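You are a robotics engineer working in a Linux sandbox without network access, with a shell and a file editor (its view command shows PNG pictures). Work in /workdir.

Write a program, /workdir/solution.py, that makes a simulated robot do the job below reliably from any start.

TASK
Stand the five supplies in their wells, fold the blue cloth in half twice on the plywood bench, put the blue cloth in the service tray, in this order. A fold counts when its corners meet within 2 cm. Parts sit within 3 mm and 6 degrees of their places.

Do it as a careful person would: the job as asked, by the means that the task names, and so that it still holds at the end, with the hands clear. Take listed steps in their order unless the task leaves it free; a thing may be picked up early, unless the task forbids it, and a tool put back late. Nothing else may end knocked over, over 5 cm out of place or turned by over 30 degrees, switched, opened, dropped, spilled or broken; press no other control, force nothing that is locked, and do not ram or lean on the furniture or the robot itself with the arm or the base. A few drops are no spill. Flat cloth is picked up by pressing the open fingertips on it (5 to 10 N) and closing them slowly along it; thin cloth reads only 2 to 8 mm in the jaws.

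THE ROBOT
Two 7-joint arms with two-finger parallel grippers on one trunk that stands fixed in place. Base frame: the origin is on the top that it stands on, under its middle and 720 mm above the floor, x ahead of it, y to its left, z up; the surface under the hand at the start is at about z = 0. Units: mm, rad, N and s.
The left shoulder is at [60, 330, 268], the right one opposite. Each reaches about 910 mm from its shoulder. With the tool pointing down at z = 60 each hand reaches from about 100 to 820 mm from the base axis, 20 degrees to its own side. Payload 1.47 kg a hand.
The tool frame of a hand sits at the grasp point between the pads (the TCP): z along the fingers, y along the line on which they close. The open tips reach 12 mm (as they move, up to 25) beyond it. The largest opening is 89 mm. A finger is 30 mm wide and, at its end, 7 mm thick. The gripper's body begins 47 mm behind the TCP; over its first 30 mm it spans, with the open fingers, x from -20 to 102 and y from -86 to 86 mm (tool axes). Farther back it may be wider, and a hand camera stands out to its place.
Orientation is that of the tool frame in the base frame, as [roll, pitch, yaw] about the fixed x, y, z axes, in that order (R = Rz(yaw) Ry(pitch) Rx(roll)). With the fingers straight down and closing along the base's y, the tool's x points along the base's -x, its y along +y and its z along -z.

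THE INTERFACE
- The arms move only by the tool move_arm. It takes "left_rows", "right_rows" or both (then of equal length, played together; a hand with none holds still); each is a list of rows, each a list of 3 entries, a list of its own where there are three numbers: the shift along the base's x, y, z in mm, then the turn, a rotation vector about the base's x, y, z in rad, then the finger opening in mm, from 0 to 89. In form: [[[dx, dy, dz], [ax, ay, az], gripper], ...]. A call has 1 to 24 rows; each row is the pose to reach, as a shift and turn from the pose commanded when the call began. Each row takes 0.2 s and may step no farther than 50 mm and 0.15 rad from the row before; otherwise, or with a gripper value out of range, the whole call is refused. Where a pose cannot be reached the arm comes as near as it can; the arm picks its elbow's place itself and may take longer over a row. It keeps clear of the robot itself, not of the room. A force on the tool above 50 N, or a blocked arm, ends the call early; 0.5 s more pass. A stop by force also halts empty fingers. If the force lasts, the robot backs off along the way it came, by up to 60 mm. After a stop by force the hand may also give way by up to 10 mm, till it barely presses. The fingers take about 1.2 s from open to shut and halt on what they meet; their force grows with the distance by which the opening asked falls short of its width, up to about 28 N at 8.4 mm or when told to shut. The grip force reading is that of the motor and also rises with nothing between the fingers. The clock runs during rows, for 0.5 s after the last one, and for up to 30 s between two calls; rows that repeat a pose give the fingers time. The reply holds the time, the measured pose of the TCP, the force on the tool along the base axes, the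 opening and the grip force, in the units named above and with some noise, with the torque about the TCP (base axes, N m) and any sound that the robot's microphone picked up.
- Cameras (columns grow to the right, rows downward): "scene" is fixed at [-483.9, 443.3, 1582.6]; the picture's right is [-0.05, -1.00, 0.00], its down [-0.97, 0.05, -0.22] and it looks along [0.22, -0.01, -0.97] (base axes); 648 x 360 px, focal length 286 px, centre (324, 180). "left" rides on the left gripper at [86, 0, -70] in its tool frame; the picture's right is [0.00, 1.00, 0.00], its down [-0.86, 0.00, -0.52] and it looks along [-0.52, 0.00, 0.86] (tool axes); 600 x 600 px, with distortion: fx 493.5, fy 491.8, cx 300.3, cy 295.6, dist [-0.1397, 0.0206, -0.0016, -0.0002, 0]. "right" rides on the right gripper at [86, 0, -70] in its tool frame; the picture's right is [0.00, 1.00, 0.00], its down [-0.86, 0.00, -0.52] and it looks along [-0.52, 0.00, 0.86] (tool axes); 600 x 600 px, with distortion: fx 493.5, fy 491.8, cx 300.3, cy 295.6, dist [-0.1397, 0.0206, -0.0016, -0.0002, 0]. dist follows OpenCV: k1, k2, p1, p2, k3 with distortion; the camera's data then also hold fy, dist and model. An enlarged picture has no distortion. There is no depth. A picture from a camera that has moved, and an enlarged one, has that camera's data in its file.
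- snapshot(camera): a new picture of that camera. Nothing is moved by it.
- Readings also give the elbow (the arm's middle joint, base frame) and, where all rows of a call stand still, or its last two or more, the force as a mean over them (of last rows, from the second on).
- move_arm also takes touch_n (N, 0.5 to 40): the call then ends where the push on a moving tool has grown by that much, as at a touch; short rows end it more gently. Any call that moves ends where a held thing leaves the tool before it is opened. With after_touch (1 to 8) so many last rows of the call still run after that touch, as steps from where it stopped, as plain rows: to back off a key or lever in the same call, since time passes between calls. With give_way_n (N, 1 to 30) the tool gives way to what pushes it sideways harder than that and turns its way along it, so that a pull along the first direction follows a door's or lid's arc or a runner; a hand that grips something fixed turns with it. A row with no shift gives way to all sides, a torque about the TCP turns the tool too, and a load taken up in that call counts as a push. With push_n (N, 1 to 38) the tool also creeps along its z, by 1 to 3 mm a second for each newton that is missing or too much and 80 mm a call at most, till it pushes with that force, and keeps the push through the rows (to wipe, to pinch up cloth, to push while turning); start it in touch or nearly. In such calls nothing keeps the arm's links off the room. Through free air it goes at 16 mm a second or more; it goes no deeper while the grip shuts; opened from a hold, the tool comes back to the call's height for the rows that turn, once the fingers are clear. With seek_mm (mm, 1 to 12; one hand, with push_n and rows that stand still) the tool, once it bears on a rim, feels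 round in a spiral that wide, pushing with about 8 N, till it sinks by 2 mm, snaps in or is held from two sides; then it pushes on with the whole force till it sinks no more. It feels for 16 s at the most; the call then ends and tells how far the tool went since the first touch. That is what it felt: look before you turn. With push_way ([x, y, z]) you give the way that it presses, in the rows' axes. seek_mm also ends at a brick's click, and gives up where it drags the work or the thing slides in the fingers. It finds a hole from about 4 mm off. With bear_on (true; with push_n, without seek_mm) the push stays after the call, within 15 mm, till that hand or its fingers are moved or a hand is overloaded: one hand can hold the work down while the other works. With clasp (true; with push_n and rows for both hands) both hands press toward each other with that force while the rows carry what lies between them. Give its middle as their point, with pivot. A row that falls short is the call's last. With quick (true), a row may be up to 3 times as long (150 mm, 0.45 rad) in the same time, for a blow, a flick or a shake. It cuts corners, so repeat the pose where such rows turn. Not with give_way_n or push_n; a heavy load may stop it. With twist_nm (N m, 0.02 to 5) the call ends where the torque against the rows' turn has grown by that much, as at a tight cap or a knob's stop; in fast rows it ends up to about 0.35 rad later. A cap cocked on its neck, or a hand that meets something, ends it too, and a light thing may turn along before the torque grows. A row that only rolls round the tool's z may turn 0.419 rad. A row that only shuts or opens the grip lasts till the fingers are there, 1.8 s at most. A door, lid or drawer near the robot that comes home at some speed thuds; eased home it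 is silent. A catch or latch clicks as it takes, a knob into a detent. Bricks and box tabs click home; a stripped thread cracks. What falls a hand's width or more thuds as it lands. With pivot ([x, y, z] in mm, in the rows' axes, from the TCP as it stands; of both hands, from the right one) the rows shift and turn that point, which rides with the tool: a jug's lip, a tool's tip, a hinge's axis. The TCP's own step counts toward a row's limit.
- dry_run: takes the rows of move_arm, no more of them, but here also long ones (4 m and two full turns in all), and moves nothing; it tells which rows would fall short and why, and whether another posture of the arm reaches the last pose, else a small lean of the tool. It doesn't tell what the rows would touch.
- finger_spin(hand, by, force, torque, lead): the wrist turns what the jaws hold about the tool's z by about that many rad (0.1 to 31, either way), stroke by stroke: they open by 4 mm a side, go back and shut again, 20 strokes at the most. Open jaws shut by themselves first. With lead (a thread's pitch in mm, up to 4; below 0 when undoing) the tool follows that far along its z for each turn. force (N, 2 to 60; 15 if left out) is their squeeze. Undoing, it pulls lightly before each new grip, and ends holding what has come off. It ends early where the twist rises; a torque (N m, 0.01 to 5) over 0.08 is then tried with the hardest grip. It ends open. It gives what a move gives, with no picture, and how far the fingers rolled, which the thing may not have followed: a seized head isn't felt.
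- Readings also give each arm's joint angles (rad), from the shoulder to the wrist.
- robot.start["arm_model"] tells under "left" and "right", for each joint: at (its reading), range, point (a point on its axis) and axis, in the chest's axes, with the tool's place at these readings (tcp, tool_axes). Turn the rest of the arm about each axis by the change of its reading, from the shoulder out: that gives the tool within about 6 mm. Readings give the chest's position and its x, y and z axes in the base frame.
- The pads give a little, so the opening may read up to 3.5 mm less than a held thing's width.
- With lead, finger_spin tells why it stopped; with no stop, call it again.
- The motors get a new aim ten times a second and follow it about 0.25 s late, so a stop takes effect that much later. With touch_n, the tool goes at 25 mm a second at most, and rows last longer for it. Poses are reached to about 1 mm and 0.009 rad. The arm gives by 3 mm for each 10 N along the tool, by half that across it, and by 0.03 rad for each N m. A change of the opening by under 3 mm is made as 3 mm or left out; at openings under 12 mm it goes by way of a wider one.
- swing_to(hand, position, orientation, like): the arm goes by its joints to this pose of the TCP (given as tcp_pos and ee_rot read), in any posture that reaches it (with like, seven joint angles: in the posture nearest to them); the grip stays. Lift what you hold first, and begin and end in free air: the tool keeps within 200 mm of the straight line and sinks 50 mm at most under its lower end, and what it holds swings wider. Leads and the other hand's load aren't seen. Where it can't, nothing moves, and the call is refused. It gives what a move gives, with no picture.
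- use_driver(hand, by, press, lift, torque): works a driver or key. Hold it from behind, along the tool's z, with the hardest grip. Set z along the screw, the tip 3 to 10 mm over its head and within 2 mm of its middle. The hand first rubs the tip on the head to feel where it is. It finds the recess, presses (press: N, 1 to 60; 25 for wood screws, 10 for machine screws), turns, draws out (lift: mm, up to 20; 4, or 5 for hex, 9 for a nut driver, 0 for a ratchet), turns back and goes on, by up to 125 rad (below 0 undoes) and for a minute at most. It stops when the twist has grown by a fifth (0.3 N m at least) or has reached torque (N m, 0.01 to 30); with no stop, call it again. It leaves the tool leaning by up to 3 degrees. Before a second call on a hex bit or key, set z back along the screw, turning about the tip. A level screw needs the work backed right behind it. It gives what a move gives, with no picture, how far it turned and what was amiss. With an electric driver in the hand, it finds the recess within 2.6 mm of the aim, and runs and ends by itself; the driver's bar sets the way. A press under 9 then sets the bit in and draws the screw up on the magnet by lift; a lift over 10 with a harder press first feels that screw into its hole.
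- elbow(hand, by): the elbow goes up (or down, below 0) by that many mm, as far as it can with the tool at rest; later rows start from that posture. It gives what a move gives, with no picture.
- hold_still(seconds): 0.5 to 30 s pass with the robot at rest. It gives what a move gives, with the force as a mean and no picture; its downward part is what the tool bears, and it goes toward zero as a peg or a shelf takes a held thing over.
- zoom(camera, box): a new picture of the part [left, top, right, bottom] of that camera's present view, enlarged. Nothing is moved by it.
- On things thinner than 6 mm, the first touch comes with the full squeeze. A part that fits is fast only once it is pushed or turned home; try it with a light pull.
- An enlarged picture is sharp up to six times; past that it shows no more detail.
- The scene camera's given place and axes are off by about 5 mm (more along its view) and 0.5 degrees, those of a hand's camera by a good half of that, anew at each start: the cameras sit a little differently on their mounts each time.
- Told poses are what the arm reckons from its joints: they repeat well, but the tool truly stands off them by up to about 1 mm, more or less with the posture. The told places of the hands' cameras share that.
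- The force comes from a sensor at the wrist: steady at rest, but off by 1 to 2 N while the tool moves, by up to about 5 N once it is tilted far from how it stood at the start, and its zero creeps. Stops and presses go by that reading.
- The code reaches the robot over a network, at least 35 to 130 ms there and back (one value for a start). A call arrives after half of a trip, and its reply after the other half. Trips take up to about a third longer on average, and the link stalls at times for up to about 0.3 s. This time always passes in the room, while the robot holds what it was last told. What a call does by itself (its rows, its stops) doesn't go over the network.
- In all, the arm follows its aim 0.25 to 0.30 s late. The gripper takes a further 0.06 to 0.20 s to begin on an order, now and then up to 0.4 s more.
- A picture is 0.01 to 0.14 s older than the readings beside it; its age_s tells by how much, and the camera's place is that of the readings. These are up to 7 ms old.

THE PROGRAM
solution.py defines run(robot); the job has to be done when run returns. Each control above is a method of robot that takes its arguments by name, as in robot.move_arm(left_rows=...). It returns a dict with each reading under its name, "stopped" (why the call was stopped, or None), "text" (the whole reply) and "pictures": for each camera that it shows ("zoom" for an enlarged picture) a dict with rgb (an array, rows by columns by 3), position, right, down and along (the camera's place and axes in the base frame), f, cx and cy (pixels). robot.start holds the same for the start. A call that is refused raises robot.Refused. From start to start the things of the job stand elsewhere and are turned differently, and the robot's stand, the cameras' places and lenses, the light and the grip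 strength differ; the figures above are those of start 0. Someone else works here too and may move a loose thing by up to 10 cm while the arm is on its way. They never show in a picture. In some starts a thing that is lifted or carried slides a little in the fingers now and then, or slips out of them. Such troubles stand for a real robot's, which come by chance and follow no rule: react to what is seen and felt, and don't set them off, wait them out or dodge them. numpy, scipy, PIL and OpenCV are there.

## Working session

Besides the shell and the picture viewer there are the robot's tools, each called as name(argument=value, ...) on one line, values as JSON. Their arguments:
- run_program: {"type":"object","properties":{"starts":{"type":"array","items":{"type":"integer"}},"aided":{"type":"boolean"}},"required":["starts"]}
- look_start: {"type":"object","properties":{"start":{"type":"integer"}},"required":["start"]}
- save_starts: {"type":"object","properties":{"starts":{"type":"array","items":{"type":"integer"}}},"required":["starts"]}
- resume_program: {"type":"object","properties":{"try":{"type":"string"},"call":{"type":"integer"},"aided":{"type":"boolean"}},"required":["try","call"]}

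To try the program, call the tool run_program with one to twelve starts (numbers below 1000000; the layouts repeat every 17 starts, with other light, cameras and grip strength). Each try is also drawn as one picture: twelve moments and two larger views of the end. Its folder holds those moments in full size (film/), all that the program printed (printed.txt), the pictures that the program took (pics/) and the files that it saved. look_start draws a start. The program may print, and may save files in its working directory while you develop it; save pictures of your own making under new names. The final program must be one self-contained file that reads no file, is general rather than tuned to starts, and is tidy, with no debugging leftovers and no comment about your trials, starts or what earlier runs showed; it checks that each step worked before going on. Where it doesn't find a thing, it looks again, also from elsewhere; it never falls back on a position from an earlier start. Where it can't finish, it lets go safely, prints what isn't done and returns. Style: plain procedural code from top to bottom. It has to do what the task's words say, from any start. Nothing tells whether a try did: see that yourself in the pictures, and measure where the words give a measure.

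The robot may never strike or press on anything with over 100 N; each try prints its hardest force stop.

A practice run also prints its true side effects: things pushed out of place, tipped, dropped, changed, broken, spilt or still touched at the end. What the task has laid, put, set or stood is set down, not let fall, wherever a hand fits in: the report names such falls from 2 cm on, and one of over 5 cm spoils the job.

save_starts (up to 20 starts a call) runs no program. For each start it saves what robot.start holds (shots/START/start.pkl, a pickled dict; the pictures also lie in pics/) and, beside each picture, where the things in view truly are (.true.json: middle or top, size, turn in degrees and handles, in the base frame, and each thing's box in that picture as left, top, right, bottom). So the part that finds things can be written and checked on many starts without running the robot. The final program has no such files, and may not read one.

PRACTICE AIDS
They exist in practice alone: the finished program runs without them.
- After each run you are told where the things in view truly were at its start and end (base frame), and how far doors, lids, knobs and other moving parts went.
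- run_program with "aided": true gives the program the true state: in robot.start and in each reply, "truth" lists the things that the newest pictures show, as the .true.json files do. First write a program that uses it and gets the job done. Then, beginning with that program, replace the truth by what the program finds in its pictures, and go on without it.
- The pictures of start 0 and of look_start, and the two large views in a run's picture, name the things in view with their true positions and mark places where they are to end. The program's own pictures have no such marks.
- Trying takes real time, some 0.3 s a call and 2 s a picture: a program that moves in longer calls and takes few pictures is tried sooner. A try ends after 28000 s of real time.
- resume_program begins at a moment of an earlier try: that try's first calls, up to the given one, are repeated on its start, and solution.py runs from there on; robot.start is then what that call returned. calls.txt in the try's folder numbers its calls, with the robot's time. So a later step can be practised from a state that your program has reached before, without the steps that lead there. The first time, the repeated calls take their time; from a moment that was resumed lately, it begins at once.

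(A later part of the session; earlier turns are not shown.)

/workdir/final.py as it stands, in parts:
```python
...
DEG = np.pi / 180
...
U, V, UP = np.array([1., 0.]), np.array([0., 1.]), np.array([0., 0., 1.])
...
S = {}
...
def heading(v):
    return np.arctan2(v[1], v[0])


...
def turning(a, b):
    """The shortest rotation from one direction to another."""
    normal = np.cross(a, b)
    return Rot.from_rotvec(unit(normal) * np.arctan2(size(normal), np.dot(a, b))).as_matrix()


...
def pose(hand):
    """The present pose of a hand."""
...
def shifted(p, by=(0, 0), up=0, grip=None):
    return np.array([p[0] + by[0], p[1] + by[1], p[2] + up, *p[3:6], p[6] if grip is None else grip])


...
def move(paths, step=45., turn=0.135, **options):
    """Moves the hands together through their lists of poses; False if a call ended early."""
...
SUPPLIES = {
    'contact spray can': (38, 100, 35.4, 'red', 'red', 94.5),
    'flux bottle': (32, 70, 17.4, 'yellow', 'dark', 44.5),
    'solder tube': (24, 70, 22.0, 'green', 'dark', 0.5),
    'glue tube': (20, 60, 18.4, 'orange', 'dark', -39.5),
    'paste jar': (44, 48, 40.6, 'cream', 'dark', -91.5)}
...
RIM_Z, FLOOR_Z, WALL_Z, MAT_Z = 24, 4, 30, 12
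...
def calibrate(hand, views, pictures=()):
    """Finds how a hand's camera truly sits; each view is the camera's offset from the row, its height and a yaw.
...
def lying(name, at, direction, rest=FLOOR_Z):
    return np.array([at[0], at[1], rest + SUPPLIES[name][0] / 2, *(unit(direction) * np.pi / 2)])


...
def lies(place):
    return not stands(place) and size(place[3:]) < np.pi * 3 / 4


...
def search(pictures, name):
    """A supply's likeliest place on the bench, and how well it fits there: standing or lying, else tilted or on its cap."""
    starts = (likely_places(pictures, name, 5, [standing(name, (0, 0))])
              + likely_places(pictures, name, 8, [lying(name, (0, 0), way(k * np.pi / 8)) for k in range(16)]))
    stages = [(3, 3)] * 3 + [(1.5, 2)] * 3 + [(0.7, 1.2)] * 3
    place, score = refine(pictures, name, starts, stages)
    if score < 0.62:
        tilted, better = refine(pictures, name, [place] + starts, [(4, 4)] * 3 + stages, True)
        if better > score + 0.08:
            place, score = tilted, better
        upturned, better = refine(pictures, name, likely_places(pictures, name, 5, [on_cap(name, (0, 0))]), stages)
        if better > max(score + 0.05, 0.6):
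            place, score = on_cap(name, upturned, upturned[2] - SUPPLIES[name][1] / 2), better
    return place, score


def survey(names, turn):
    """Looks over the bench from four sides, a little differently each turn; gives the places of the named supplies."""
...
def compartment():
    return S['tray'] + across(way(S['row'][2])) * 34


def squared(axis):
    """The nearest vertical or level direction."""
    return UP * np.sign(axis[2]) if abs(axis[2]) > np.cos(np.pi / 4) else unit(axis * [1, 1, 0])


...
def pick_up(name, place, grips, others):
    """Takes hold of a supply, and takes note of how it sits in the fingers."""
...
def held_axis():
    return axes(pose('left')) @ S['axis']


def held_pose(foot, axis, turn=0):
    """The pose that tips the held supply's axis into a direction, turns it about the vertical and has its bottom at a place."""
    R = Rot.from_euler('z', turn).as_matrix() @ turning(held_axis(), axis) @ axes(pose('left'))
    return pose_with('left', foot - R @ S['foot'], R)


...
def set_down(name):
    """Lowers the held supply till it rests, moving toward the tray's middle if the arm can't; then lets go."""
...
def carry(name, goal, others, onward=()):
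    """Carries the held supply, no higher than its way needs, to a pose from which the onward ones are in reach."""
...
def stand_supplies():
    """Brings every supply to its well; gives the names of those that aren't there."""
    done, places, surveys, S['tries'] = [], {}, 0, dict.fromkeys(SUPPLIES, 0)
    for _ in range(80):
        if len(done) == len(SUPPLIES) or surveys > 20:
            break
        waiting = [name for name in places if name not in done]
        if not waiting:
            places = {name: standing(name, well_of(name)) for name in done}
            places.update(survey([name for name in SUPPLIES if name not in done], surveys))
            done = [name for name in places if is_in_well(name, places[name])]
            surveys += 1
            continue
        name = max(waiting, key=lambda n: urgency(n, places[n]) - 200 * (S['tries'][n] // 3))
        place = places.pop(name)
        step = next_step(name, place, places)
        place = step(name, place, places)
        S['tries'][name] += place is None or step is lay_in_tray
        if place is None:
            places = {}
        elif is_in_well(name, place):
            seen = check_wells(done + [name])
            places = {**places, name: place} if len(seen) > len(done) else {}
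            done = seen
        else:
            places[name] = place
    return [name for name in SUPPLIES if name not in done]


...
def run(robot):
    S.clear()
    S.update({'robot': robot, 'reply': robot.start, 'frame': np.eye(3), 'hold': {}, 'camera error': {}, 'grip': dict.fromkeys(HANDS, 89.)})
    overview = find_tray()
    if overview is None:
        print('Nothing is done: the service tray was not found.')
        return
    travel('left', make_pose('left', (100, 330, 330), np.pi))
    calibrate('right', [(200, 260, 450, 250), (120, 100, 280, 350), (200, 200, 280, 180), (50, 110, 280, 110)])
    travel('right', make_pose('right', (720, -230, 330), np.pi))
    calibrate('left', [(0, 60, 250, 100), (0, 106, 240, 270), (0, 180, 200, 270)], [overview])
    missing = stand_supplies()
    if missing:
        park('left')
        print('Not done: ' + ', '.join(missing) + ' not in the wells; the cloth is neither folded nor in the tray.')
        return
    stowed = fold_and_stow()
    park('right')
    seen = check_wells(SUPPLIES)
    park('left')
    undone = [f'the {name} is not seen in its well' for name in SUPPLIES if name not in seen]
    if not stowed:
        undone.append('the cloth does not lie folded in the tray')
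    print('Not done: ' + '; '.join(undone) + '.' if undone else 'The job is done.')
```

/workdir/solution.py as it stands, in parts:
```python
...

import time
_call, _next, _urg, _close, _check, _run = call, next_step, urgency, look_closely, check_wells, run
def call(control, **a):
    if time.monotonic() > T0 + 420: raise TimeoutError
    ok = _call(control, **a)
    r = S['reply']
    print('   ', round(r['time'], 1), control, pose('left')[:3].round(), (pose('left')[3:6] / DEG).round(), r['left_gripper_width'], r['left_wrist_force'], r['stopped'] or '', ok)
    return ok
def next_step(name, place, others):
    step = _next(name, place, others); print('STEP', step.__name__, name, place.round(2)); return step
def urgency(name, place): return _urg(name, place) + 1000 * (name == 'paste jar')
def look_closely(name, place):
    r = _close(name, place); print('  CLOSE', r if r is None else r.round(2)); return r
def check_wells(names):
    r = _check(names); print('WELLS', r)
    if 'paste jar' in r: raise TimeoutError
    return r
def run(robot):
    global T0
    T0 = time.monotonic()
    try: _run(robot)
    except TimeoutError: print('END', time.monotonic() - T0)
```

```bash
cd /workdir; cp final.py solution.py; cut -c1-150 runs/120_start144/printed.txt | sed -n 18,75p; cat /tmp/r1 /tmp/r2 | awk '{print}' | grep -c same; grep -v same /tmp/r1 /tmp/r2; sort -k7 -n /tmp/r1 /tmp/r2 | awk '$(NF-1) < 0.62' | head -20
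```

```text
  CLOSE [ 1.923e+02  3.007e+02  2.200e+01 -7.000e-02  1.570e+00]
    186.2 move_arm [192. 298.  82.] [  0.   0. 273.] 61.6 [0.1, 0.0, -0.1]  True
    189.0 move_arm [192. 299.  33.] [  0.   0. 273.] 61.6 [-0.5, 0.1, 0.1]  True
    190.4 move_arm [193. 299.  33.] [  0.   0. 272.] 43.2 [0.0, -0.2, -0.2]  True
    191.8 move_arm [192. 298.  83.] [  0.   0. 272.] 43.2 [-0.3, 0.0, -1.1]  True
    195.2 move_arm [371. 123.  53.] [  0.   0. 271.] 43.2 [-0.2, 0.1, -1.0]  True
    197.6 move_arm [371. 123.  37.] [  0.   0. 271.] 43.2 [0.2, 0.2, 0.1] stopped in row 9 (left hand): the force on the tool changed by as much as wa
    198.9 move_arm [371. 123.  37.] [  0.   0. 271.] 58.0 [0.3, 0.4, -0.3]  True
    200.5 move_arm [370. 124. 150.] [ -0.  -0. 270.] 58.0 [-0.1, -0.1, -0.5]  True
STEP stand_up paste jar [370.14 123.83  26.     0.     1.57]
    205.4 swing_to [370. 212. 200.] [ -0. -54.  90.] 58.0 [0.1, -0.1, 0.6]  True
    206.9 move_arm [371. 212.  91.] [  0. -54.  90.] 62.1 [0.5, 0.0, 0.2]  True
  CLOSE [ 3.7054e+02  1.2553e+02  2.6000e+01 -2.0000e-02  1.5700e+00]
    208.2 move_arm [369. 171.  61.] [  1. -54.  91.] 62.1 [-0.4, -0.2, -0.2]  True
    211.0 move_arm [371. 133.  33.] [  1. -54.  91.] 62.1 [0.7, -0.2, 0.1]  True
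    212.4 move_arm [371. 133.  33.] [  1. -54.  91.] 43.2 [-0.4, 0.3, 0.5]  True
    216.3 move_arm [371. 202.  51.] [-0. 36. 91.] 43.2 [0.0, 0.0, -0.7]  True
    218.7 move_arm [371. 202.  36.] [-1. 36. 91.] 43.2 [0.1, 0.1, 0.2] stopped in row 9 (left hand): the force on the tool changed by as much as was a
    219.9 move_arm [371. 202.  36.] [-1. 36. 91.] 58.4 [0.0, 0.0, -0.2]  True
    221.5 move_arm [372. 166. 150.] [-0. 36. 91.] 58.4 [-0.2, 0.1, -0.4]  True
STEP put_in_well paste jar [370.14 208.83  28.     0.     0.  ]
    223.1 swing_to [378. 196. 200.] [ -4.   7. 120.] 58.4 [-0.1, -0.2, 0.0]  True
    224.5 move_arm [378. 195. 149.] [ -4.   7. 120.] 62.3 [0.5, 0.0, 0.0]  True
  CLOSE [371.34 210.53  28.     0.     0.  ]
    225.7 move_arm [376. 204.  99.] [ -4.   7. 120.] 62.3 [0.5, -0.1, -0.1]  True
    228.5 move_arm [372. 208.  50.] [ -4.   7. 120.] 62.3 [0.2, 0.1, -0.4]  True
    229.9 move_arm [372. 208.  50.] [ -4.   7. 120.] 43.7 [-0.4, 0.8, 0.6]  True
    231.2 move_arm [372. 208. 100.] [ -4.   7. 120.] 43.7 [0.3, -0.1, -0.6]  True
    235.8 move_arm [283.  63.  94.] [ -7.  -4. 212.] 32.4 [-0.1, 0.1, -0.1] stopped in row 18 (left hand): the held thing left the tool; the commanded
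    237.2 move_arm [283.  63.  94.] [ -7.  -4. 212.] 58.4 [0.1, 0.1, -0.2]  True
    238.5 move_arm [290.  68. 154.] [ -7.  -4. 212.] 58.4 [-0.3, -0.2, 0.0]  True
    241.5 swing_to [ 90. 371. 341.] [  0.  -7. 270.] 58.4 [0.3, 0.1, -0.3]  True
    242.9 move_arm [ 89. 371. 342.] [ -0.  -7. 270.] 88.8 [0.2, -0.2, -0.1]  True
    246.4 swing_to [150. 178. 408.] [ 16.   5. 196.] 88.8 [0.2, 0.0, -0.2]  True
    248.5 swing_to [368. 177. 306.] [  3.   1. 208.] 88.8 [-0.1, -0.5, -0.2]  True
    250.4 swing_to [363. 312. 319.] [  0.  -6. 272.] 88.8 [0.0, 0.0, 0.1]  True
STEP put_in_well paste jar [282.3  67.9  28.    0.    0. ]
    255.1 swing_to [295.  77. 200.] [ -6.  -5. 216.] 88.8 [0.1, 0.1, -0.3]  True
    256.4 move_arm [295.  77. 150.] [ -7.  -5. 216.] 62.1 [0.2, 0.4, 0.2]  True
  CLOSE [283.1  68.3  28.    0.    0. ]
    257.6 move_arm [290.  73.  98.] [ -7.  -5. 216.] 62.1 [0.6, -0.2, 0.4]  True
    260.4 move_arm [284.  70.  50.] [ -6.  -5. 216.] 62.1 [0.6, 0.1, 0.0]  True
    261.9 move_arm [284.  70.  51.] [ -6.  -5. 216.] 43.9 [0.3, -0.7, 0.6]  True
    263.2 move_arm [284.  70. 101.] [ -6.  -5. 216.] 43.9 [0.3, -0.3, -0.7]  True
    264.5 move_arm [282.  64.  94.] [ -7.  -4. 212.] 43.9 [0.1, -0.6, -0.8]  True
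    268.1 move_arm [281.  -1.  84.] [ -7.  -4. 212.] 43.9 [0.4, -0.1, -0.4]  True
    271.9 move_arm [281.  -1.  51.] [ -7.  -4. 212.] 43.9 [0.0, -0.4, 0.1] stopped in row 16 (left hand): the force on the tool changed by as much as 
    273.2 move_arm [280.  -2.  51.] [ -7.  -4. 212.] 57.5 [-1.6, -1.9, -0.4]  True
    274.6 move_arm [288.   6. 150.] [ -7.  -4. 212.] 58.0 [0.1, -0.2, -0.1]  True
    276.6 swing_to [372.  48. 212.] [ -0.   5. 270.] 58.0 [-0.1, -0.1, 0.2]  True
    277.9 move_arm [372.  49. 213.] [ -0.   5. 270.] 88.8 [-0.2, 0.0, 0.3]  True
WELLS ['flux bottle', 'glue tube', 'paste jar']
END 240.1918673140026
49
/tmp/r2:146 25 contact spray can DIFF [ 97.5 203.   62.    0.    0. ] [ 94.2  203.    62.     3.14   0.  ] 0.56 0.63
146 25 contact spray can DIFF [ 97.5 203.   62.    0.    0. ] [ 94.2  203.    62.     3.14   0.  ] 0.56 0.63
145 25 contact spray can same 0.55 0.55
140 25 solder tube same 0.56 0.56
144 25 paste jar same 0.56 0.56
147 26 paste jar same 0.57 0.57
147 26 solder tube same 0.57 0.57
146 25 flux bottle same 0.58 0.58
141 26 paste jar same 0.6 0.6
148 25 glue tube same 0.6 0.6
143 26 contact spray can same 0.61 0.61
```

View /workdir/runs/120_start144/film.png

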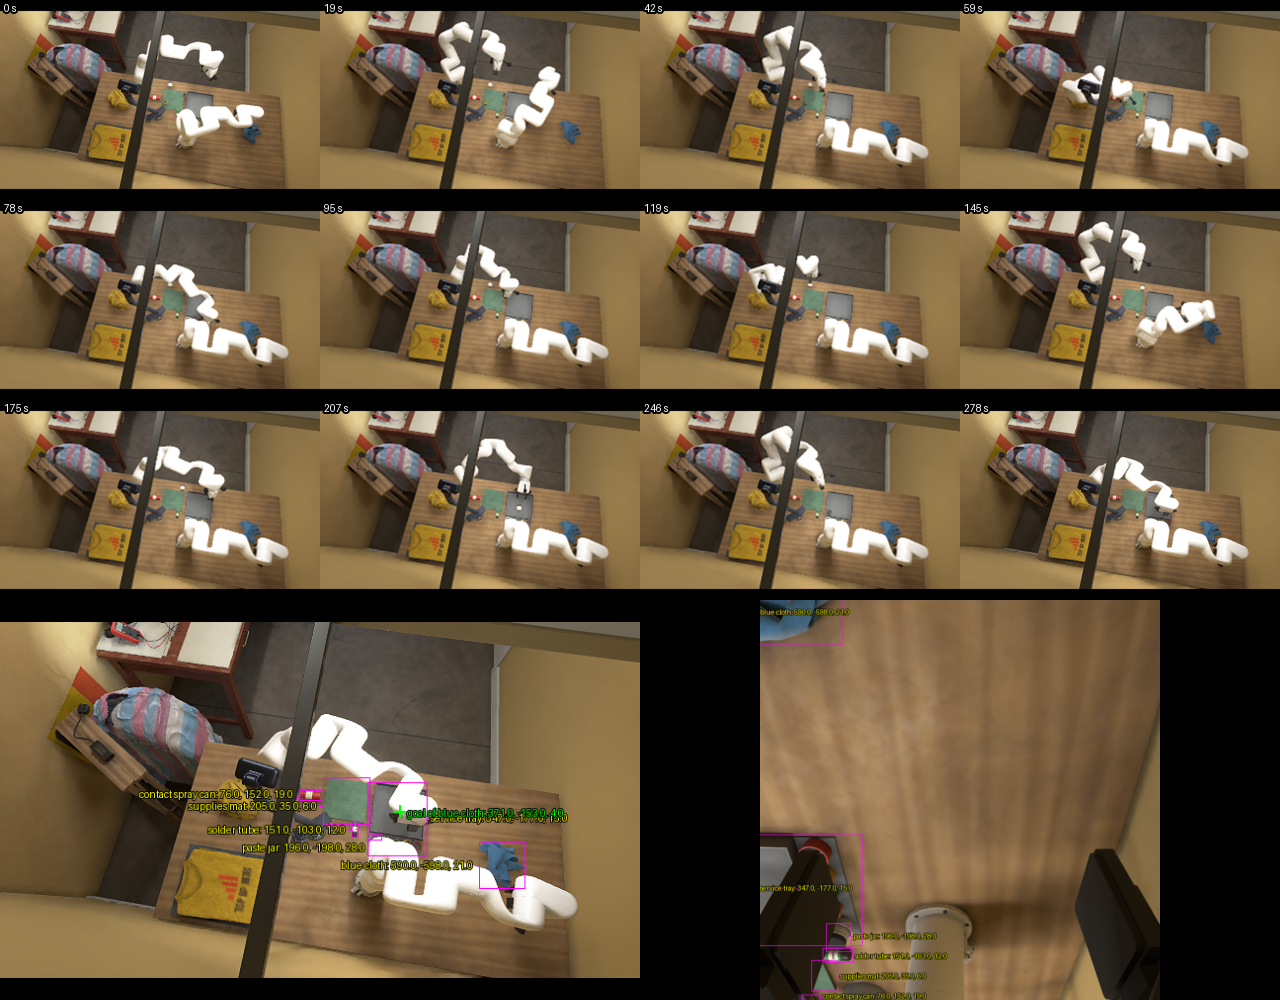

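```bash
cd /workdir; python3 - <<'EOF'
s = open('final.py').read()
def swap(a, b):
    global s
    assert s.count(a) == 1, (s.count(a), a)
    s = s.replace(a, b)
swap('''            place, score = tilted, better
        upturned, better =''', '''            place, score = tilted, better
    if score < 0.62 and S['tries'][name] and SUPPLIES[name][4] == 'dark':
        upturned, better =''')
swap('''"""A supply's likeliest place on the bench, and how well it fits there: standing or lying, else tilted or on its cap."""''',
     '''"""A supply's likeliest place on the bench, and how well it fits there: standing or lying, else tilted.

    One that has been handled may also have come to stand on its cap, which shows only where that is dark."""''')
open('final.py', 'w').write(s)
s = s.replace("dict.fromkeys(SUPPLIES, 0)", "dict.fromkeys(SUPPLIES, 1)")
s = s.replace("    calibrate('right', [", "    0 and calibrate('right', [")
t = '''
import time
_call, _next, _urg, _close, _run, _stand = call, next_step, urgency, look_closely, run, stand_supplies
def call(control, **a):
    if time.monotonic() > T0 + 340: raise TimeoutError
    ok = _call(control, **a)
    r = S['reply']
    print('   ', round(r['time'], 1), control[:5], pose('left')[:3].round(), (pose('left')[3:6] / DEG).round(), r['left_gripper_width'], r['left_wrist_force'][2], (r['stopped'] or '')[:70])
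    return ok
def next_step(name, place, others):
    step = _next(name, place, others); print('STEP', step.__name__, name, place.round(2))
    if step is stand_up or step is put_in_well: raise TimeoutError
    return step
def urgency(name, place): return _urg(name, place) + 1000 * (name == 'paste jar')
def look_closely(name, place):
    r = _close(name, place); print('  CLOSE', r if r is None else r.round(1).tolist()); return r
def stand_supplies():
    n = 'paste jar'
    S['tries'] = dict.fromkeys(SUPPLIES, 0)
    place = survey([n], 0)[n]; print('FOUND', place.round(2))
    if lies(place) and pick_up(n, place, [(heading(place[3:]), (0, 0), 0)], {}):
        spot, axis = compartment() + [0, -30], squared(held_axis())
        goal = held_pose((*(spot + V * 24), FLOOR_Z + 38), axis, heading(-V) - heading(axis))
        carry(n, goal, {}); set_down(n)
        if pick_up(n, lying(n, spot, -V), [(np.pi / 2, V * -54 * DEG, 0)], {}):
            spot = compartment() + [0, 55]
            move({'left': [shifted(pose('left'), up=45), held_pose((*spot, 108), -UP), held_pose((*spot, FLOOR_Z + 64), -UP)]}, step=30)
            set_down(n)
    print('PREPARED')
    return _stand()
def run(robot):
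    global T0
    T0 = time.monotonic()
    try: _run(robot)
    except TimeoutError: print('END', time.monotonic() - T0)
'''
open('solution.py', 'w').write(s + t)
EOF
python3 -c "import solution, final"
```

```text
(no output)
```

resume_program(try="119_start144", call=78, aided=false)

```text
start 144: the program crashed; ended at 260 s after 78 calls; force stops 0; side effects: sv paste is still touched; picture: runs/121_start144/film.png
truly, at the start (base frame, mm): contact spray can middle [76.0, 152.0, 19.0], turned -132.0 degrees; flux bottle middle [118.0, 45.0, 47.0], turned 135.0 degrees; solder tube middle [151.0, -103.0, 12.0], turned 139.0 degrees; glue tube middle [312.0, 3.0, 42.0], turned -110.0 degrees; paste jar middle [273.0, 175.0, 22.0], turned -47.0 degrees; blue cloth middle [590.0, -598.0, 21.0], its own corners [[658.0, -687.0, 8.0], [667.0, -590.0, 1.0], [561.0, -501.0, 1.0], [540.0, -690.0, 1.0]], 20% lying open; service tray top [370.0, -153.0, 4.0], turned 135.0 degrees; service tray middle [346.0, -177.0, 15.0], turned 135.0 degrees; supplies mat middle [205.0, 35.0, 6.0], turned 135.0 degrees
truly, at the end (base frame, mm): contact spray can middle [76.0, 152.0, 19.0], turned -132.0 degrees; flux bottle middle [292.0, -296.0, 39.0], turned 169.0 degrees; solder tube middle [151.0, -103.0, 12.0], turned 139.0 degrees; glue tube middle [233.0, -236.0, 34.0], turned -71.0 degrees; paste jar middle [349.0, -173.0, 28.0], turned 37.0 degrees; blue cloth middle [590.0, -598.0, 21.0], its own corners [[658.0, -687.0, 8.0], [667.0, -590.0, 1.0], [561.0, -501.0, 1.0], [540.0, -690.0, 1.0]], 20% lying open; plywood bench top [134.0, -219.0, 0.0], turned 135.0 degrees; service tray top [371.0, -153.0, 4.0], turned 135.0 degrees;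 service tray middle [346.0, -177.0, 15.0], turned 135.0 degrees; supplies mat middle [205.0, 35.0, 6.0], turned 135.0 degrees
r [370.   209.2   28.     3.14   0.  ]
    232.4 swing [370. 209. 200.] [ -0.   0. 132.] 88.8 -0.1 
    233.7 move_ [370. 209. 151.] [  0.   0. 132.] 62.1 0.0 
  CLOSE [370.4, 208.8, 28.0, 3.1, -0.3]
    234.9 move_ [371. 208.  99.] [  0.   0. 132.] 62.1 -0.3 
    237.7 move_ [370. 209.  51.] [ -0.   0. 132.] 62.1 0.1 
    240.0 move_ [370. 210.  51.] [ -0.  -0. 132.] 43.7 0.0 
    241.1 move_ [370. 209.  81.] [ -0.  -0. 132.] 43.7 -1.1 
    243.8 move_ [370. 124.  66.] [ -0.  -0. 180.] 43.7 -0.9 
    246.0 move_ [370. 124.  51.] [ -0.  -0. 180.] 43.7 0.3 stopped in row 8 (left hand): the force on the tool changed by as much
    247.3 move_ [370. 124.  51.] [ -0.  -0. 180.] 57.5 -0.2 
    248.8 move_ [370. 124. 150.] [ -0.  -0. 180.] 57.5 0.1 
STEP lay_down paste jar [369.96 123.38  28.     3.14   0.  ]
    252.2 swing [370. 214. 200.] [ -0. -54.  90.] 57.5 0.1 
    253.8 move_ [369. 214.  95.] [  0. -54.  90.] 61.6 0.3 
  CLOSE [369.6, 125.0, 28.0, 3.1, 0.0]
    255.1 move_ [370. 173.  66.] [ -0. -54.  90.] 61.6 0.1 
    258.1 move_ [369. 135.  37.] [  0. -54.  90.] 61.6 1.0 
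    259.5 move_ [369. 135.  37.] [  0. -54.  90.] 43.7 0.9 
Traceback (most recent call last):
  File "solution.py", line 1699, in run
    try: _run(robot)
         ~~~~^^^^^^^
  File "solution.py", line 1653, in run
    missing = stand_supplies()
  File "solution.py", line 1695, in stand_supplies
    return _stand()
  File "solution.py", line 916, in stand_supplies
    place = step(name, place, places)
  File "solution.py", line 835, in lay_down
    path = [shifted(pose('left'), up=45)] + [held_pose((*(spot - V * height / 2), diameter / 2 + z), V) for z in (60, FLOOR_Z + 16)]
                                             ~~~~~~~~~^^^^^^^^^^^^^^^^^^^^^^^^^^^^^^^^^^^^^^^^^^^^^^^^^
  File "solution.py", line 710, in held_pose
    R = Rot.from_euler('z', turn).as_matrix() @ turning(held_axis(), axis) @ axes(pose('left'))
                                                ~~~~~~~^^^^^^^^^^^^^^^^^^^
  File "solution.py", line 57, in turning
    return Rot.from_rotvec(unit(normal) * np.arctan2(size(normal), np.dot(a, b))).as_matrix()
                                                                   ~~~~~~^^^^^^
ValueError: shapes (3,) and (2,) not aligned: 3 (dim 0) != 2 (dim 0)
```

```bash
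cd /workdir; cp final.py solution.py; cut -c1-130 runs/121_start144/printed.txt | tail -75
```

```text
    158.9 swing [166. 159. 409.] [ 15.   0. 180.] 57.5 -0.3 
    161.8 swing [380. 156. 307.] [  2.   1. 196.] 57.5 -0.4 
    164.8 swing [376. 281. 314.] [  0.  -2. 268.] 57.5 -0.1 
FOUND [ 1.923e+02  3.015e+02  2.200e+01 -4.000e-02  1.570e+00]
    170.8 swing [192. 299. 200.] [-0. -0. 92.] 57.5 -0.2 
    172.3 move_ [193. 299. 134.] [-0. -0. 92.] 61.6 0.0 
  CLOSE [192.7, 301.1, 22.0, -0.1, 1.6]
    173.5 move_ [193. 299.  82.] [ 0.  0. 93.] 61.6 0.0 
    176.4 move_ [193. 299.  33.] [ 0.  0. 93.] 61.6 -0.3 
    177.8 move_ [193. 299.  33.] [ 0.  0. 93.] 43.2 0.0 
    179.1 move_ [193. 298.  84.] [ 0.  0. 93.] 43.2 -1.2 
    183.9 move_ [338. 157.  83.] [ -0.   0. 224.] 43.2 -1.0 
    186.1 move_ [371. 126.  53.] [ -0.   0. 270.] 43.2 -0.7 
    188.5 move_ [370. 126.  38.] [ -0.  -0. 270.] 43.2 -0.5 stopped in row 9 (left hand): the force on the tool changed by as much
    189.7 move_ [370. 126.  37.] [ -0.  -0. 270.] 58.0 -0.4 
    191.5 move_ [370. 126. 151.] [ -0.  -0. 270.] 58.0 -0.3 
    196.1 swing [370. 216. 200.] [  0. -54.  90.] 58.0 -0.1 
    197.6 move_ [370. 216.  91.] [ -0. -54.  90.] 62.1 0.1 
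  CLOSE [371.3, 123.4, 26.0, 0.0, -1.6]
    198.8 move_ [371. 174.  62.] [  0. -54.  90.] 62.1 0.0 
    201.6 move_ [372. 135.  33.] [  0. -54.  90.] 62.1 -0.2 
    203.1 move_ [372. 135.  32.] [  0. -54.  90.] 43.2 0.2 
    206.9 move_ [370. 202.  56.] [ 0. 36. 90.] 43.2 -1.0 
    209.3 move_ [370. 202.  40.] [-0. 36. 90.] 43.2 0.3 stopped in row 9 (left hand): the force on the tool changed by as much
    210.5 move_ [370. 202.  40.] [-0. 36. 90.] 58.4 -0.3 
    212.2 move_ [370. 167. 150.] [ 0. 36. 90.] 58.4 -0.1 
PREPARED
    214.9 swing [103. 339. 336.] [ -0.  -4. 266.] 58.4 0.1 
    216.3 move_ [104. 340. 336.] [ -1.  -4. 266.] 88.8 -0.3 
    219.8 swing [166. 160. 409.] [ 16.  -0. 180.] 88.8 -0.3 
    221.9 swing [381. 155. 306.] [  2.   1. 197.] 88.8 0.2 
    223.9 swing [376. 281. 314.] [ -0.  -2. 268.] 88.8 -0.4 
STEP bring_on_cap paste jar [370.   209.2   28.     3.14   0.  ]
    232.4 swing [370. 209. 200.] [ -0.   0. 132.] 88.8 -0.1 
    233.7 move_ [370. 209. 151.] [  0.   0. 132.] 62.1 0.0 
  CLOSE [370.4, 208.8, 28.0, 3.1, -0.3]
    234.9 move_ [371. 208.  99.] [  0.   0. 132.] 62.1 -0.3 
    237.7 move_ [370. 209.  51.] [ -0.   0. 132.] 62.1 0.1 
    240.0 move_ [370. 210.  51.] [ -0.  -0. 132.] 43.7 0.0 
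    241.1 move_ [370. 209.  81.] [ -0.  -0. 132.] 43.7 -1.1 
    243.8 move_ [370. 124.  66.] [ -0.  -0. 180.] 43.7 -0.9 
    246.0 move_ [370. 124.  51.] [ -0.  -0. 180.] 43.7 0.3 stopped in row 8 (left hand): the force on the tool changed by as much
    247.3 move_ [370. 124.  51.] [ -0.  -0. 180.] 57.5 -0.2 
    248.8 move_ [370. 124. 150.] [ -0.  -0. 180.] 57.5 0.1 
STEP lay_down paste jar [369.96 123.38  28.     3.14   0.  ]
    252.2 swing [370. 214. 200.] [ -0. -54.  90.] 57.5 0.1 
    253.8 move_ [369. 214.  95.] [  0. -54.  90.] 61.6 0.3 
  CLOSE [369.6, 125.0, 28.0, 3.1, 0.0]
    255.1 move_ [370. 173.  66.] [ -0. -54.  90.] 61.6 0.1 
    258.1 move_ [369. 135.  37.] [  0. -54.  90.] 61.6 1.0 
    259.5 move_ [369. 135.  37.] [  0. -54.  90.] 43.7 0.9 
Traceback (most recent call last):
  File "solution.py", line 1699, in run
    try: _run(robot)
         ~~~~^^^^^^^
  File "solution.py", line 1653, in run
    missing = stand_supplies()
  File "solution.py", line 1695, in stand_supplies
    return _stand()
  File "solution.py", line 916, in stand_supplies
    place = step(name, place, places)
  File "solution.py", line 835, in lay_down
    path = [shifted(pose('left'), up=45)] + [held_pose((*(spot - V * height / 2), diameter / 2 + z), V) for z in (60, FLOOR_Z + 16
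                                             ~~~~~~~~~^^^^^^^^^^^^^^^^^^^^^^^^^^^^^^^^^^^^^^^^^^^^^^^^^
  File "solution.py", line 710, in held_pose
    R = Rot.from_euler('z', turn).as_matrix() @ turning(held_axis(), axis) @ axes(pose('left'))
                                                ~~~~~~~^^^^^^^^^^^^^^^^^^^
  File "solution.py", line 57, in turning
    return Rot.from_rotvec(unit(normal) * np.arctan2(size(normal), np.dot(a, b))).as_matrix()
                                                                   ~~~~~~^^^^^^
ValueError: shapes (3,) and (2,) not aligned: 3 (dim 0) != 2 (dim 0)
```

```bash
cd /workdir; python3 - <<'EOF'
a = "held_pose((*(spot - V * height / 2), diameter / 2 + z), V) for z"
b = "held_pose((*(spot - V * height / 2), diameter / 2 + z), (*V, 0)) for z"
for src, dst in (('final.py', 'final.py'), ('runs/121_start144/solution.py', 'solution.py')):
    s = open(src).read(); assert s.count(a) == 1
    s = s.replace(a, b)
    if dst == 'solution.py':
        s = s.replace("T0 + 340", "T0 + 300").replace("    if step is stand_up or step is put_in_well: raise TimeoutError\n", "")
        s = s.replace("print('  CLOSE', r if r is None else r.round(1).tolist()); return r", "print('  CLOSE', r if r is None else r.round(1).tolist())\n    if S.get('flipped'): raise TimeoutError\n    return r")
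        s = s.replace("print('STEP', step.__name__, name, place.round(2))\n", "print('STEP', step.__name__, name, place.round(2))\n    S['flipped'] = step is lay_in_tray\n")
    open(dst, 'w').write(s)
EOF
python3 -c "
import solution, final as F, numpy as np
print(F.turning(-F.UP, (*F.V, 0)).round(2) @ -F.UP)"
```

```text
[0. 1. 0.]
```

resume_program(try="119_start144", call=78, aided=false)

```text
start 144: the program ran to its end; ended at 271 s after 87 calls; force stops 0; side effects: none; picture: runs/122_start144/film.png
truly, at the start (base frame, mm): contact spray can middle [76.0, 152.0, 19.0], turned -132.0 degrees; flux bottle middle [118.0, 45.0, 47.0], turned 135.0 degrees; solder tube middle [151.0, -103.0, 12.0], turned 139.0 degrees; glue tube middle [312.0, 3.0, 42.0], turned -110.0 degrees; paste jar middle [273.0, 175.0, 22.0], turned -47.0 degrees; blue cloth middle [590.0, -598.0, 21.0], its own corners [[658.0, -687.0, 8.0], [667.0, -590.0, 1.0], [561.0, -501.0, 1.0], [540.0, -690.0, 1.0]], 20% lying open; service tray top [370.0, -153.0, 4.0], turned 135.0 degrees; service tray middle [346.0, -177.0, 15.0], turned 135.0 degrees; supplies mat middle [205.0, 35.0, 6.0], turned 135.0 degrees
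truly, at the end (base frame, mm): contact spray can middle [76.0, 152.0, 19.0], turned -132.0 degrees; solder tube middle [151.0, -103.0, 12.0], turned 139.0 degrees; paste jar middle [408.0, -113.0, 26.0], turned 135.0 degrees; blue cloth middle [590.0, -598.0, 21.0], its own corners [[658.0, -687.0, 8.0], [667.0, -590.0, 1.0], [561.0, -501.0, 1.0], [540.0, -690.0, 1.0]], 20% lying open; plywood bench top [134.0, -219.0, 0.0], turned 135.0 degrees; service tray top [371.0, -153.0, 4.0], turned 135.0 degrees; service tray middle [346.0, -177.0, 15.0], turned 135.0 degrees; supplies mat middle [205.0, 35.0, 6.0], turned 135.0 degrees
 [371. 174.  61.] [  0. -54.  90.] 62.1 0.1 
    199.6 move_ [370. 135.  33.] [  0. -54.  90.] 62.1 0.2 
    201.1 move_ [370. 135.  33.] [  0. -54.  90.] 43.2 0.6 
    205.1 move_ [370. 202.  56.] [-0. 36. 90.] 43.2 -0.7 
    207.5 move_ [370. 202.  40.] [-0. 36. 90.] 43.2 0.0 stopped in row 9 (left hand): the force on the tool changed by as much
    208.7 move_ [370. 202.  40.] [-0. 36. 90.] 58.4 -0.1 
    210.3 move_ [370. 167. 150.] [-0. 36. 90.] 58.4 -0.5 
PREPARED
    213.1 swing [103. 340. 336.] [ -0.  -4. 266.] 58.4 -0.2 
    214.4 move_ [104. 339. 336.] [ -0.  -4. 266.] 88.3 -0.2 
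    218.0 swing [166. 160. 409.] [ 16.   0. 180.] 88.3 -0.4 
    220.2 swing [381. 157. 306.] [  2.   1. 197.] 88.3 -0.4 
    222.3 swing [376. 281. 313.] [  0.  -2. 268.] 88.3 -0.2 
STEP bring_on_cap paste jar [370.   210.    28.     3.14   0.  ]
    232.3 swing [370. 210. 200.] [ -0.   0. 120.] 88.3 -0.3 
    233.6 move_ [370. 210. 150.] [ -0.   0. 120.] 62.3 0.0 
  CLOSE [370.4, 208.8, 28.0, 3.1, 0.0]
    234.8 move_ [371. 209.  99.] [  0.   0. 120.] 62.3 -0.5 
    237.7 move_ [370. 209.  50.] [ -0.  -0. 120.] 62.3 0.0 
    239.1 move_ [370. 209.  50.] [ -0.  -0. 120.] 43.9 0.2 
    240.2 move_ [370. 209.  80.] [ -0.  -0. 120.] 43.9 -0.8 
    243.1 move_ [370. 123.  68.] [  0.   0. 180.] 43.9 -0.6 
    245.5 move_ [370. 124.  50.] [  0.   0. 180.] 43.9 -0.2 stopped in row 9 (left hand): the force on the tool changed by as much
    246.7 move_ [370. 124.  50.] [  0.   0. 180.] 58.0 -0.2 
    248.2 move_ [369. 123. 150.] [  0.   0. 180.] 57.5 -0.4 
STEP lay_down paste jar [369.99 123.72  28.     3.14   0.  ]
    251.6 swing [370. 214. 200.] [ -0. -54.  90.] 57.5 0.4 
    253.1 move_ [370. 214.  96.] [  0. -54.  90.] 61.6 0.1 
  CLOSE [370.0, 124.5, 28.0, 3.1, 0.0]
    254.4 move_ [370. 173.  66.] [  0. -54.  90.] 62.1 0.8 
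    257.2 move_ [370. 134.  37.] [ -0. -54.  90.] 61.6 0.3 
    258.4 move_ [370. 134.  37.] [ -0. -54.  90.] 43.7 0.9 
    262.4 move_ [370. 199.  52.] [ 0. 36. 90.] 43.7 -0.9 
    264.7 move_ [371. 199.  37.] [ 0. 36. 90.] 43.7 -0.1 stopped in row 8 (left hand): the force on the tool changed by as much
    265.9 move_ [371. 199.  37.] [ 0. 36. 90.] 58.0 0.0 
    267.6 move_ [370. 164. 150.] [ 0. 36. 90.] 58.0 -0.3 
STEP lay_in_tray paste jar [369.99 208.72  26.     0.     1.57]
    269.2 swing [370. 206. 200.] [-0.  0. 90.] 58.0 0.2 
    270.6 move_ [370. 206. 138.] [-0. -0. 90.] 62.1 -0.1 
  CLOSE [369.2, 208.3, 26.0, 0.0, 1.6]
END 213.14980031499
```

```bash
cd /workdir; cp final.py solution.py; cut -c1-130 runs/122_start144/printed.txt | tail -22
```

```text
    239.1 move_ [370. 209.  50.] [ -0.  -0. 120.] 43.9 0.2 
    240.2 move_ [370. 209.  80.] [ -0.  -0. 120.] 43.9 -0.8 
    243.1 move_ [370. 123.  68.] [  0.   0. 180.] 43.9 -0.6 
    245.5 move_ [370. 124.  50.] [  0.   0. 180.] 43.9 -0.2 stopped in row 9 (left hand): the force on the tool changed by as much
    246.7 move_ [370. 124.  50.] [  0.   0. 180.] 58.0 -0.2 
    248.2 move_ [369. 123. 150.] [  0.   0. 180.] 57.5 -0.4 
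STEP lay_down paste jar [369.99 123.72  28.     3.14   0.  ]
    251.6 swing [370. 214. 200.] [ -0. -54.  90.] 57.5 0.4 
    253.1 move_ [370. 214.  96.] [  0. -54.  90.] 61.6 0.1 
  CLOSE [370.0, 124.5, 28.0, 3.1, 0.0]
    254.4 move_ [370. 173.  66.] [  0. -54.  90.] 62.1 0.8 
    257.2 move_ [370. 134.  37.] [ -0. -54.  90.] 61.6 0.3 
    258.4 move_ [370. 134.  37.] [ -0. -54.  90.] 43.7 0.9 
    262.4 move_ [370. 199.  52.] [ 0. 36. 90.] 43.7 -0.9 
    264.7 move_ [371. 199.  37.] [ 0. 36. 90.] 43.7 -0.1 stopped in row 8 (left hand): the force on the tool changed by as much
    265.9 move_ [371. 199.  37.] [ 0. 36. 90.] 58.0 0.0 
    267.6 move_ [370. 164. 150.] [ 0. 36. 90.] 58.0 -0.3 
STEP lay_in_tray paste jar [369.99 208.72  26.     0.     1.57]
    269.2 swing [370. 206. 200.] [-0.  0. 90.] 58.0 0.2 
    270.6 move_ [370. 206. 138.] [-0. -0. 90.] 62.1 -0.1 
  CLOSE [369.2, 208.3, 26.0, 0.0, 1.6]
END 213.14980031499
```

```bash
cd /workdir; cmp final.py solution.py && python3 -c "import solution; print('imports')"; python3 dev/undef.py solution.py | grep -v 'unused local'; grep -nE "open\(|pickle|truth|TimeoutError|DBG|import time|print\(" solution.py; grep -n 'AFTER =' solution.py; diff final_a.py solution.py | grep '^[<>]' | cut -c1-160 | head -120
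python3 - <<'EOF'
import numpy as np
C={140:[[481,-154,13],[471,-154,20],[477,-162,7],[480,-149,9]],142:[[466,-209,7],[469,-208,10],[464,-212,10],[465,-208,5]],143:[[427,-167,9],[435,-164,6],[434,-160,5],[426,-168,5]],145:[[482,-150,16],[485,-144,9],[485,-147,9],[486,-154,5]],146:[[473,-181,14],[473,-187,5],[475,-184,6],[475,-180,12]],147:[[442,-156,11],[442,-155,12],[435,-156,13],[437,-160,6]],148:[[478,-165,8],[479,-162,7],[476,-169,5],[474,-165,15]],149:[[442,-138,6],[434,-122,13],[446,-117,12],[448,-118,11]]}
for k,c in C.items():
    c=np.array(c,float); print(k, round(np.linalg.norm(c[:,None]-c,axis=2).max(),1))
import cv2
ims=[cv2.imread(f'runs/119_start{k}/film.png')[600:1000,:640] for k in (140,142,143,145,146,147,148,149)]
cv2.imwrite('/tmp/ends.png', cv2.resize(np.vstack([np.hstack(ims[i:i+2]) for i in range(0,8,2)]),None,fx=0.9,fy=0.9))
EOF
```

```text
imports
unused ['run']
1647:        print('Nothing is done: the service tray was not found.')
1656:        print('Not done: ' + ', '.join(missing) + ' not in the wells; the cloth is neither folded nor in the tray.')
1665:    print('Not done: ' + '; '.join(undone) + '.' if undone else 'The job is done.')
24:CONTENT_AFTER, GIVE_UP_AFTER = 2200, 2600
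>     tones['glare'] = np.clip((picture['rgb'].min(2).astype(np.float32) - 190) / 40, 0, 1) * np.clip(light * 5 - 0.5, 0, 1)
> def on_cap(name, at, rest=FLOOR_Z):
>     return standing(name, at, rest) + [0, 0, 0, np.pi, 0]
> 
> 
> def lies(place):
>     return not stands(place) and size(place[3:]) < np.pi * 3 / 4
> 
> 
<     return [place] if stands(place) else [place, np.array([*(place[:3] + shift * [1, 1, 0]), *-place[3:]])]
>     return [place, np.array([*(place[:3] + shift * [1, 1, 0]), *-place[3:]])] if lies(place) else [place]
>     bottom = np.clip(-facing, 0, 1) * (axis[:, 2:] < -0.4)
<                   (0.7, edge(0.785, cap_diameter, front, (0, 0.02))),
<                   (0.7, edge(1, cap_diameter - 1.5, front, (0, 0.02))),
>                   (0.7 * (1 - bottom), edge(0.785, cap_diameter, front, (0, 0.02))),
>                   (0.7 * (1 - bottom), edge(1, cap_diameter - 1.5, front, (0, 0.02))),
>     if bottom.any():
>         parts.append((bottom * 2, np.maximum(*[colour(tone, 0, diameter * 0.65, around) for tone in (body, 'glare')])))
>         parts += [(bottom * 2, edge(0, diameter - 1, around, (0, 0.02)))] if blur else []
> def likely_places(pictures, name, step, shapes):
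>     """The best few places of a grid over the bench for a supply in any of some poses."""
>     low, high, found = (-220, -140), S['tray'] + [250, 270], []
>     grid = np.stack(np.meshgrid(np.arange(low[0], high[0], step), np.arange(low[1], high[1], step), 2, 0, 0), -1).reshape(-1, 5)
>     grid = grid[np.linalg.norm(grid, axis=1) > MAST_RADIUS]
>     scores = np.concatenate([agreement(pictures, name, grid + shape, 0) for shape in shapes])
>     places = np.vstack([grid + shape for shape in shapes])[np.argsort(-scores)[:1500]]
>     scores = agreement(pictures, name, places, 4)
>     for _ in range(4):
>         place = places[np.argmax(scores)]
>         scores[np.linalg.norm(places[:, :2] - place[:2], axis=1) < 12] = 0
>         in_tray = np.all(abs(place[:2] - S['tray']) < TRAY_HALF)
>         for rest in [FLOOR_Z] if in_tray else [0, MAT_Z]:
>             found += both_ways(name, place + [0, 0, rest - FLOOR_Z - 2, 0, 0])
>     return found
> 
> 
<     """A supply's likeliest place on the bench, and how well it fits there."""
<     low, high, starts = (-220, -140), S['tray'] + [250, 270], []
<     for step, shapes in ((5, [standing(name, (0, 0))]), (8, [lying(name, (0, 0), way(k * np.pi / 8)) for k in range(16)])):
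<         grid = np.stack(np.meshgrid(np.arange(low[0], high[0], step), np.arange(low[1], high[1], step), 2, 0, 0), -1).reshape(-1, 5)
<         grid = grid[np.linalg.norm(grid, axis=1) > MAST_RADIUS]
<         scores = np.concatenate([agreement(pictures, name, grid + shape, 0) for shape in shapes])
<         places = np.vstack([grid + shape for shape in shapes])[np.argsort(-scores)[:1500]]
<         scores = agreement(pictures, name, places, 4)
<         for _ in range(4):
<             place = places[np.argmax(scores)]
<             scores[np.linalg.norm(places[:, :2] - place[:2], axis=1) < 12] = 0
<             in_tray = np.all(abs(place[:2] - S['tray']) < TRAY_HALF)
<             for rest in [FLOOR_Z] if in_tray else [0, MAT_Z]:
<                 starts += both_ways(name, place + [0, 0, rest - FLOOR_Z - 2, 0, 0])
>     """A supply's likeliest place on the bench, and how well it fits there: standing or lying, else tilted.
> 
>     One that has been handled may also have come to stand on its cap, which shows only where that is dark."""
>     starts = (likely_places(pictures, name, 5, [standing(name, (0, 0))])
>               + likely_places(pictures, name, 8, [lying(name, (0, 0), way(k * np.pi / 8)) for k in range(16)]))
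<     flat, score = refine(pictures, name, starts, stages)
>     place, score = refine(pictures, name, starts, stages)
<         tilted, better = refine(pictures, name, [flat] + starts, [(4, 4)] * 3 + stages, True)
>         tilted, better = refine(pictures, name, [place] + starts, [(4, 4)] * 3 + stages, True)
<             return tilted, better
<     return flat, score
>             place, score = tilted, better
>     if score < 0.62 and S['tries'][name] and SUPPLIES[name][4] == 'dark':
>         upturned, better = refine(pictures, name, likely_places(pictures, name, 5, [on_cap(name, (0, 0))]), stages)
>         if better > max(score + 0.05, 0.6):
>             place, score = on_cap(name, upturned, upturned[2] - SUPPLIES[name][1] / 2), better
>     return place, score
<     return found if score > 0.42 and size(found[:2] - place[:2]) < 7 and size(found[3:] - place[3:]) < 0.4 else None
>     turned = lies(place) and size(found[3:] - place[3:]) >= 0.4
>     return found if score > 0.42 and size(found[:2] - place[:2]) < 7 and not turned else None
<     """The nearest upright or level direction."""
<     return UP if axis[2] > np.cos(np.pi / 4) else unit(axis * [1, 1, 0])
>     """The nearest vertical or level direction."""
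>     return UP * np.sign(axis[2]) if abs(axis[2]) > np.cos(np.pi / 4) else unit(axis * [1, 1, 0])
<     """Open fingers round the top of a standing supply, or round a lying one at a distance from its middle."""
>     """Open fingers round the top of a standing supply, or round any other at a distance from its middle."""
<     turn = 0 if stands(place) else heading(seen[3:]) - heading(place[3:])
>     turn = heading(seen[3:]) - heading(place[3:]) if lies(place) else 0
> def bring_on_cap(name, place, others):
>     """Moves a supply that stands on its cap to the compartment; gives the place where it was left, or None."""
>     height, spot = SUPPLIES[name][1], free_lane(others)
>     grips = [(yaw, (0, 0), min(height - 35, 21) - height * 0.45) for yaw in np.arange(0, 360, 12) * DEG]
>     if not pick_up(name, place, grips, others):
>         return None
>     carried = carry(name, held_pose((*spot, FLOOR_Z + height + 16), -UP, np.pi - pose('left')[5]), others)
>     set_down(name)
>     return on_cap(name, spot) if carried else None
> 
> 
> def lay_down(name, place, others):
>     """Takes a supply that stands on its cap in the compartment at a slant and lays it down; gives the place where it was left, or None."""
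>     if not pick_up(name, place, [slanted_grip(lying(name, place, V))], others):
>         return None
>     (diameter, height), spot = SUPPLIES[name][:2], np.array([place[0], compartment()[1] + 55])
>     path = [shifted(pose('left'), up=45)] + [held_pose((*(spot - V * height / 2), diameter / 2 + z), (*V, 0)) for z in (60, FLOOR_Z + 16)]
>     carried = move({'left': path}, step=30) and holds(name)
>     set_down(name)
>     return lying(name, spot, V) if carried else None
> 
> 
> def next_step(name, place, others):
>     """What brings a supply nearer to standing in its well."""
>     if stands(place):
>         return put_in_well
>     if lies(place):
>         return stand_up if can_be_stood_up(name, place, others) else lay_in_tray
>     return lay_down if size(place[:2] - free_lane(others)) < 25 else bring_on_cap
> 
> 
<         step = put_in_well if stands(place) else stand_up if can_be_stood_up(name, place, places) else lay_in_tray
>         step = next_step(name, place, places)
140 16.4
142 6.5
143 11.3
145 12.4
146 10.8
147 9.3
148 11.0
149 22.2
```

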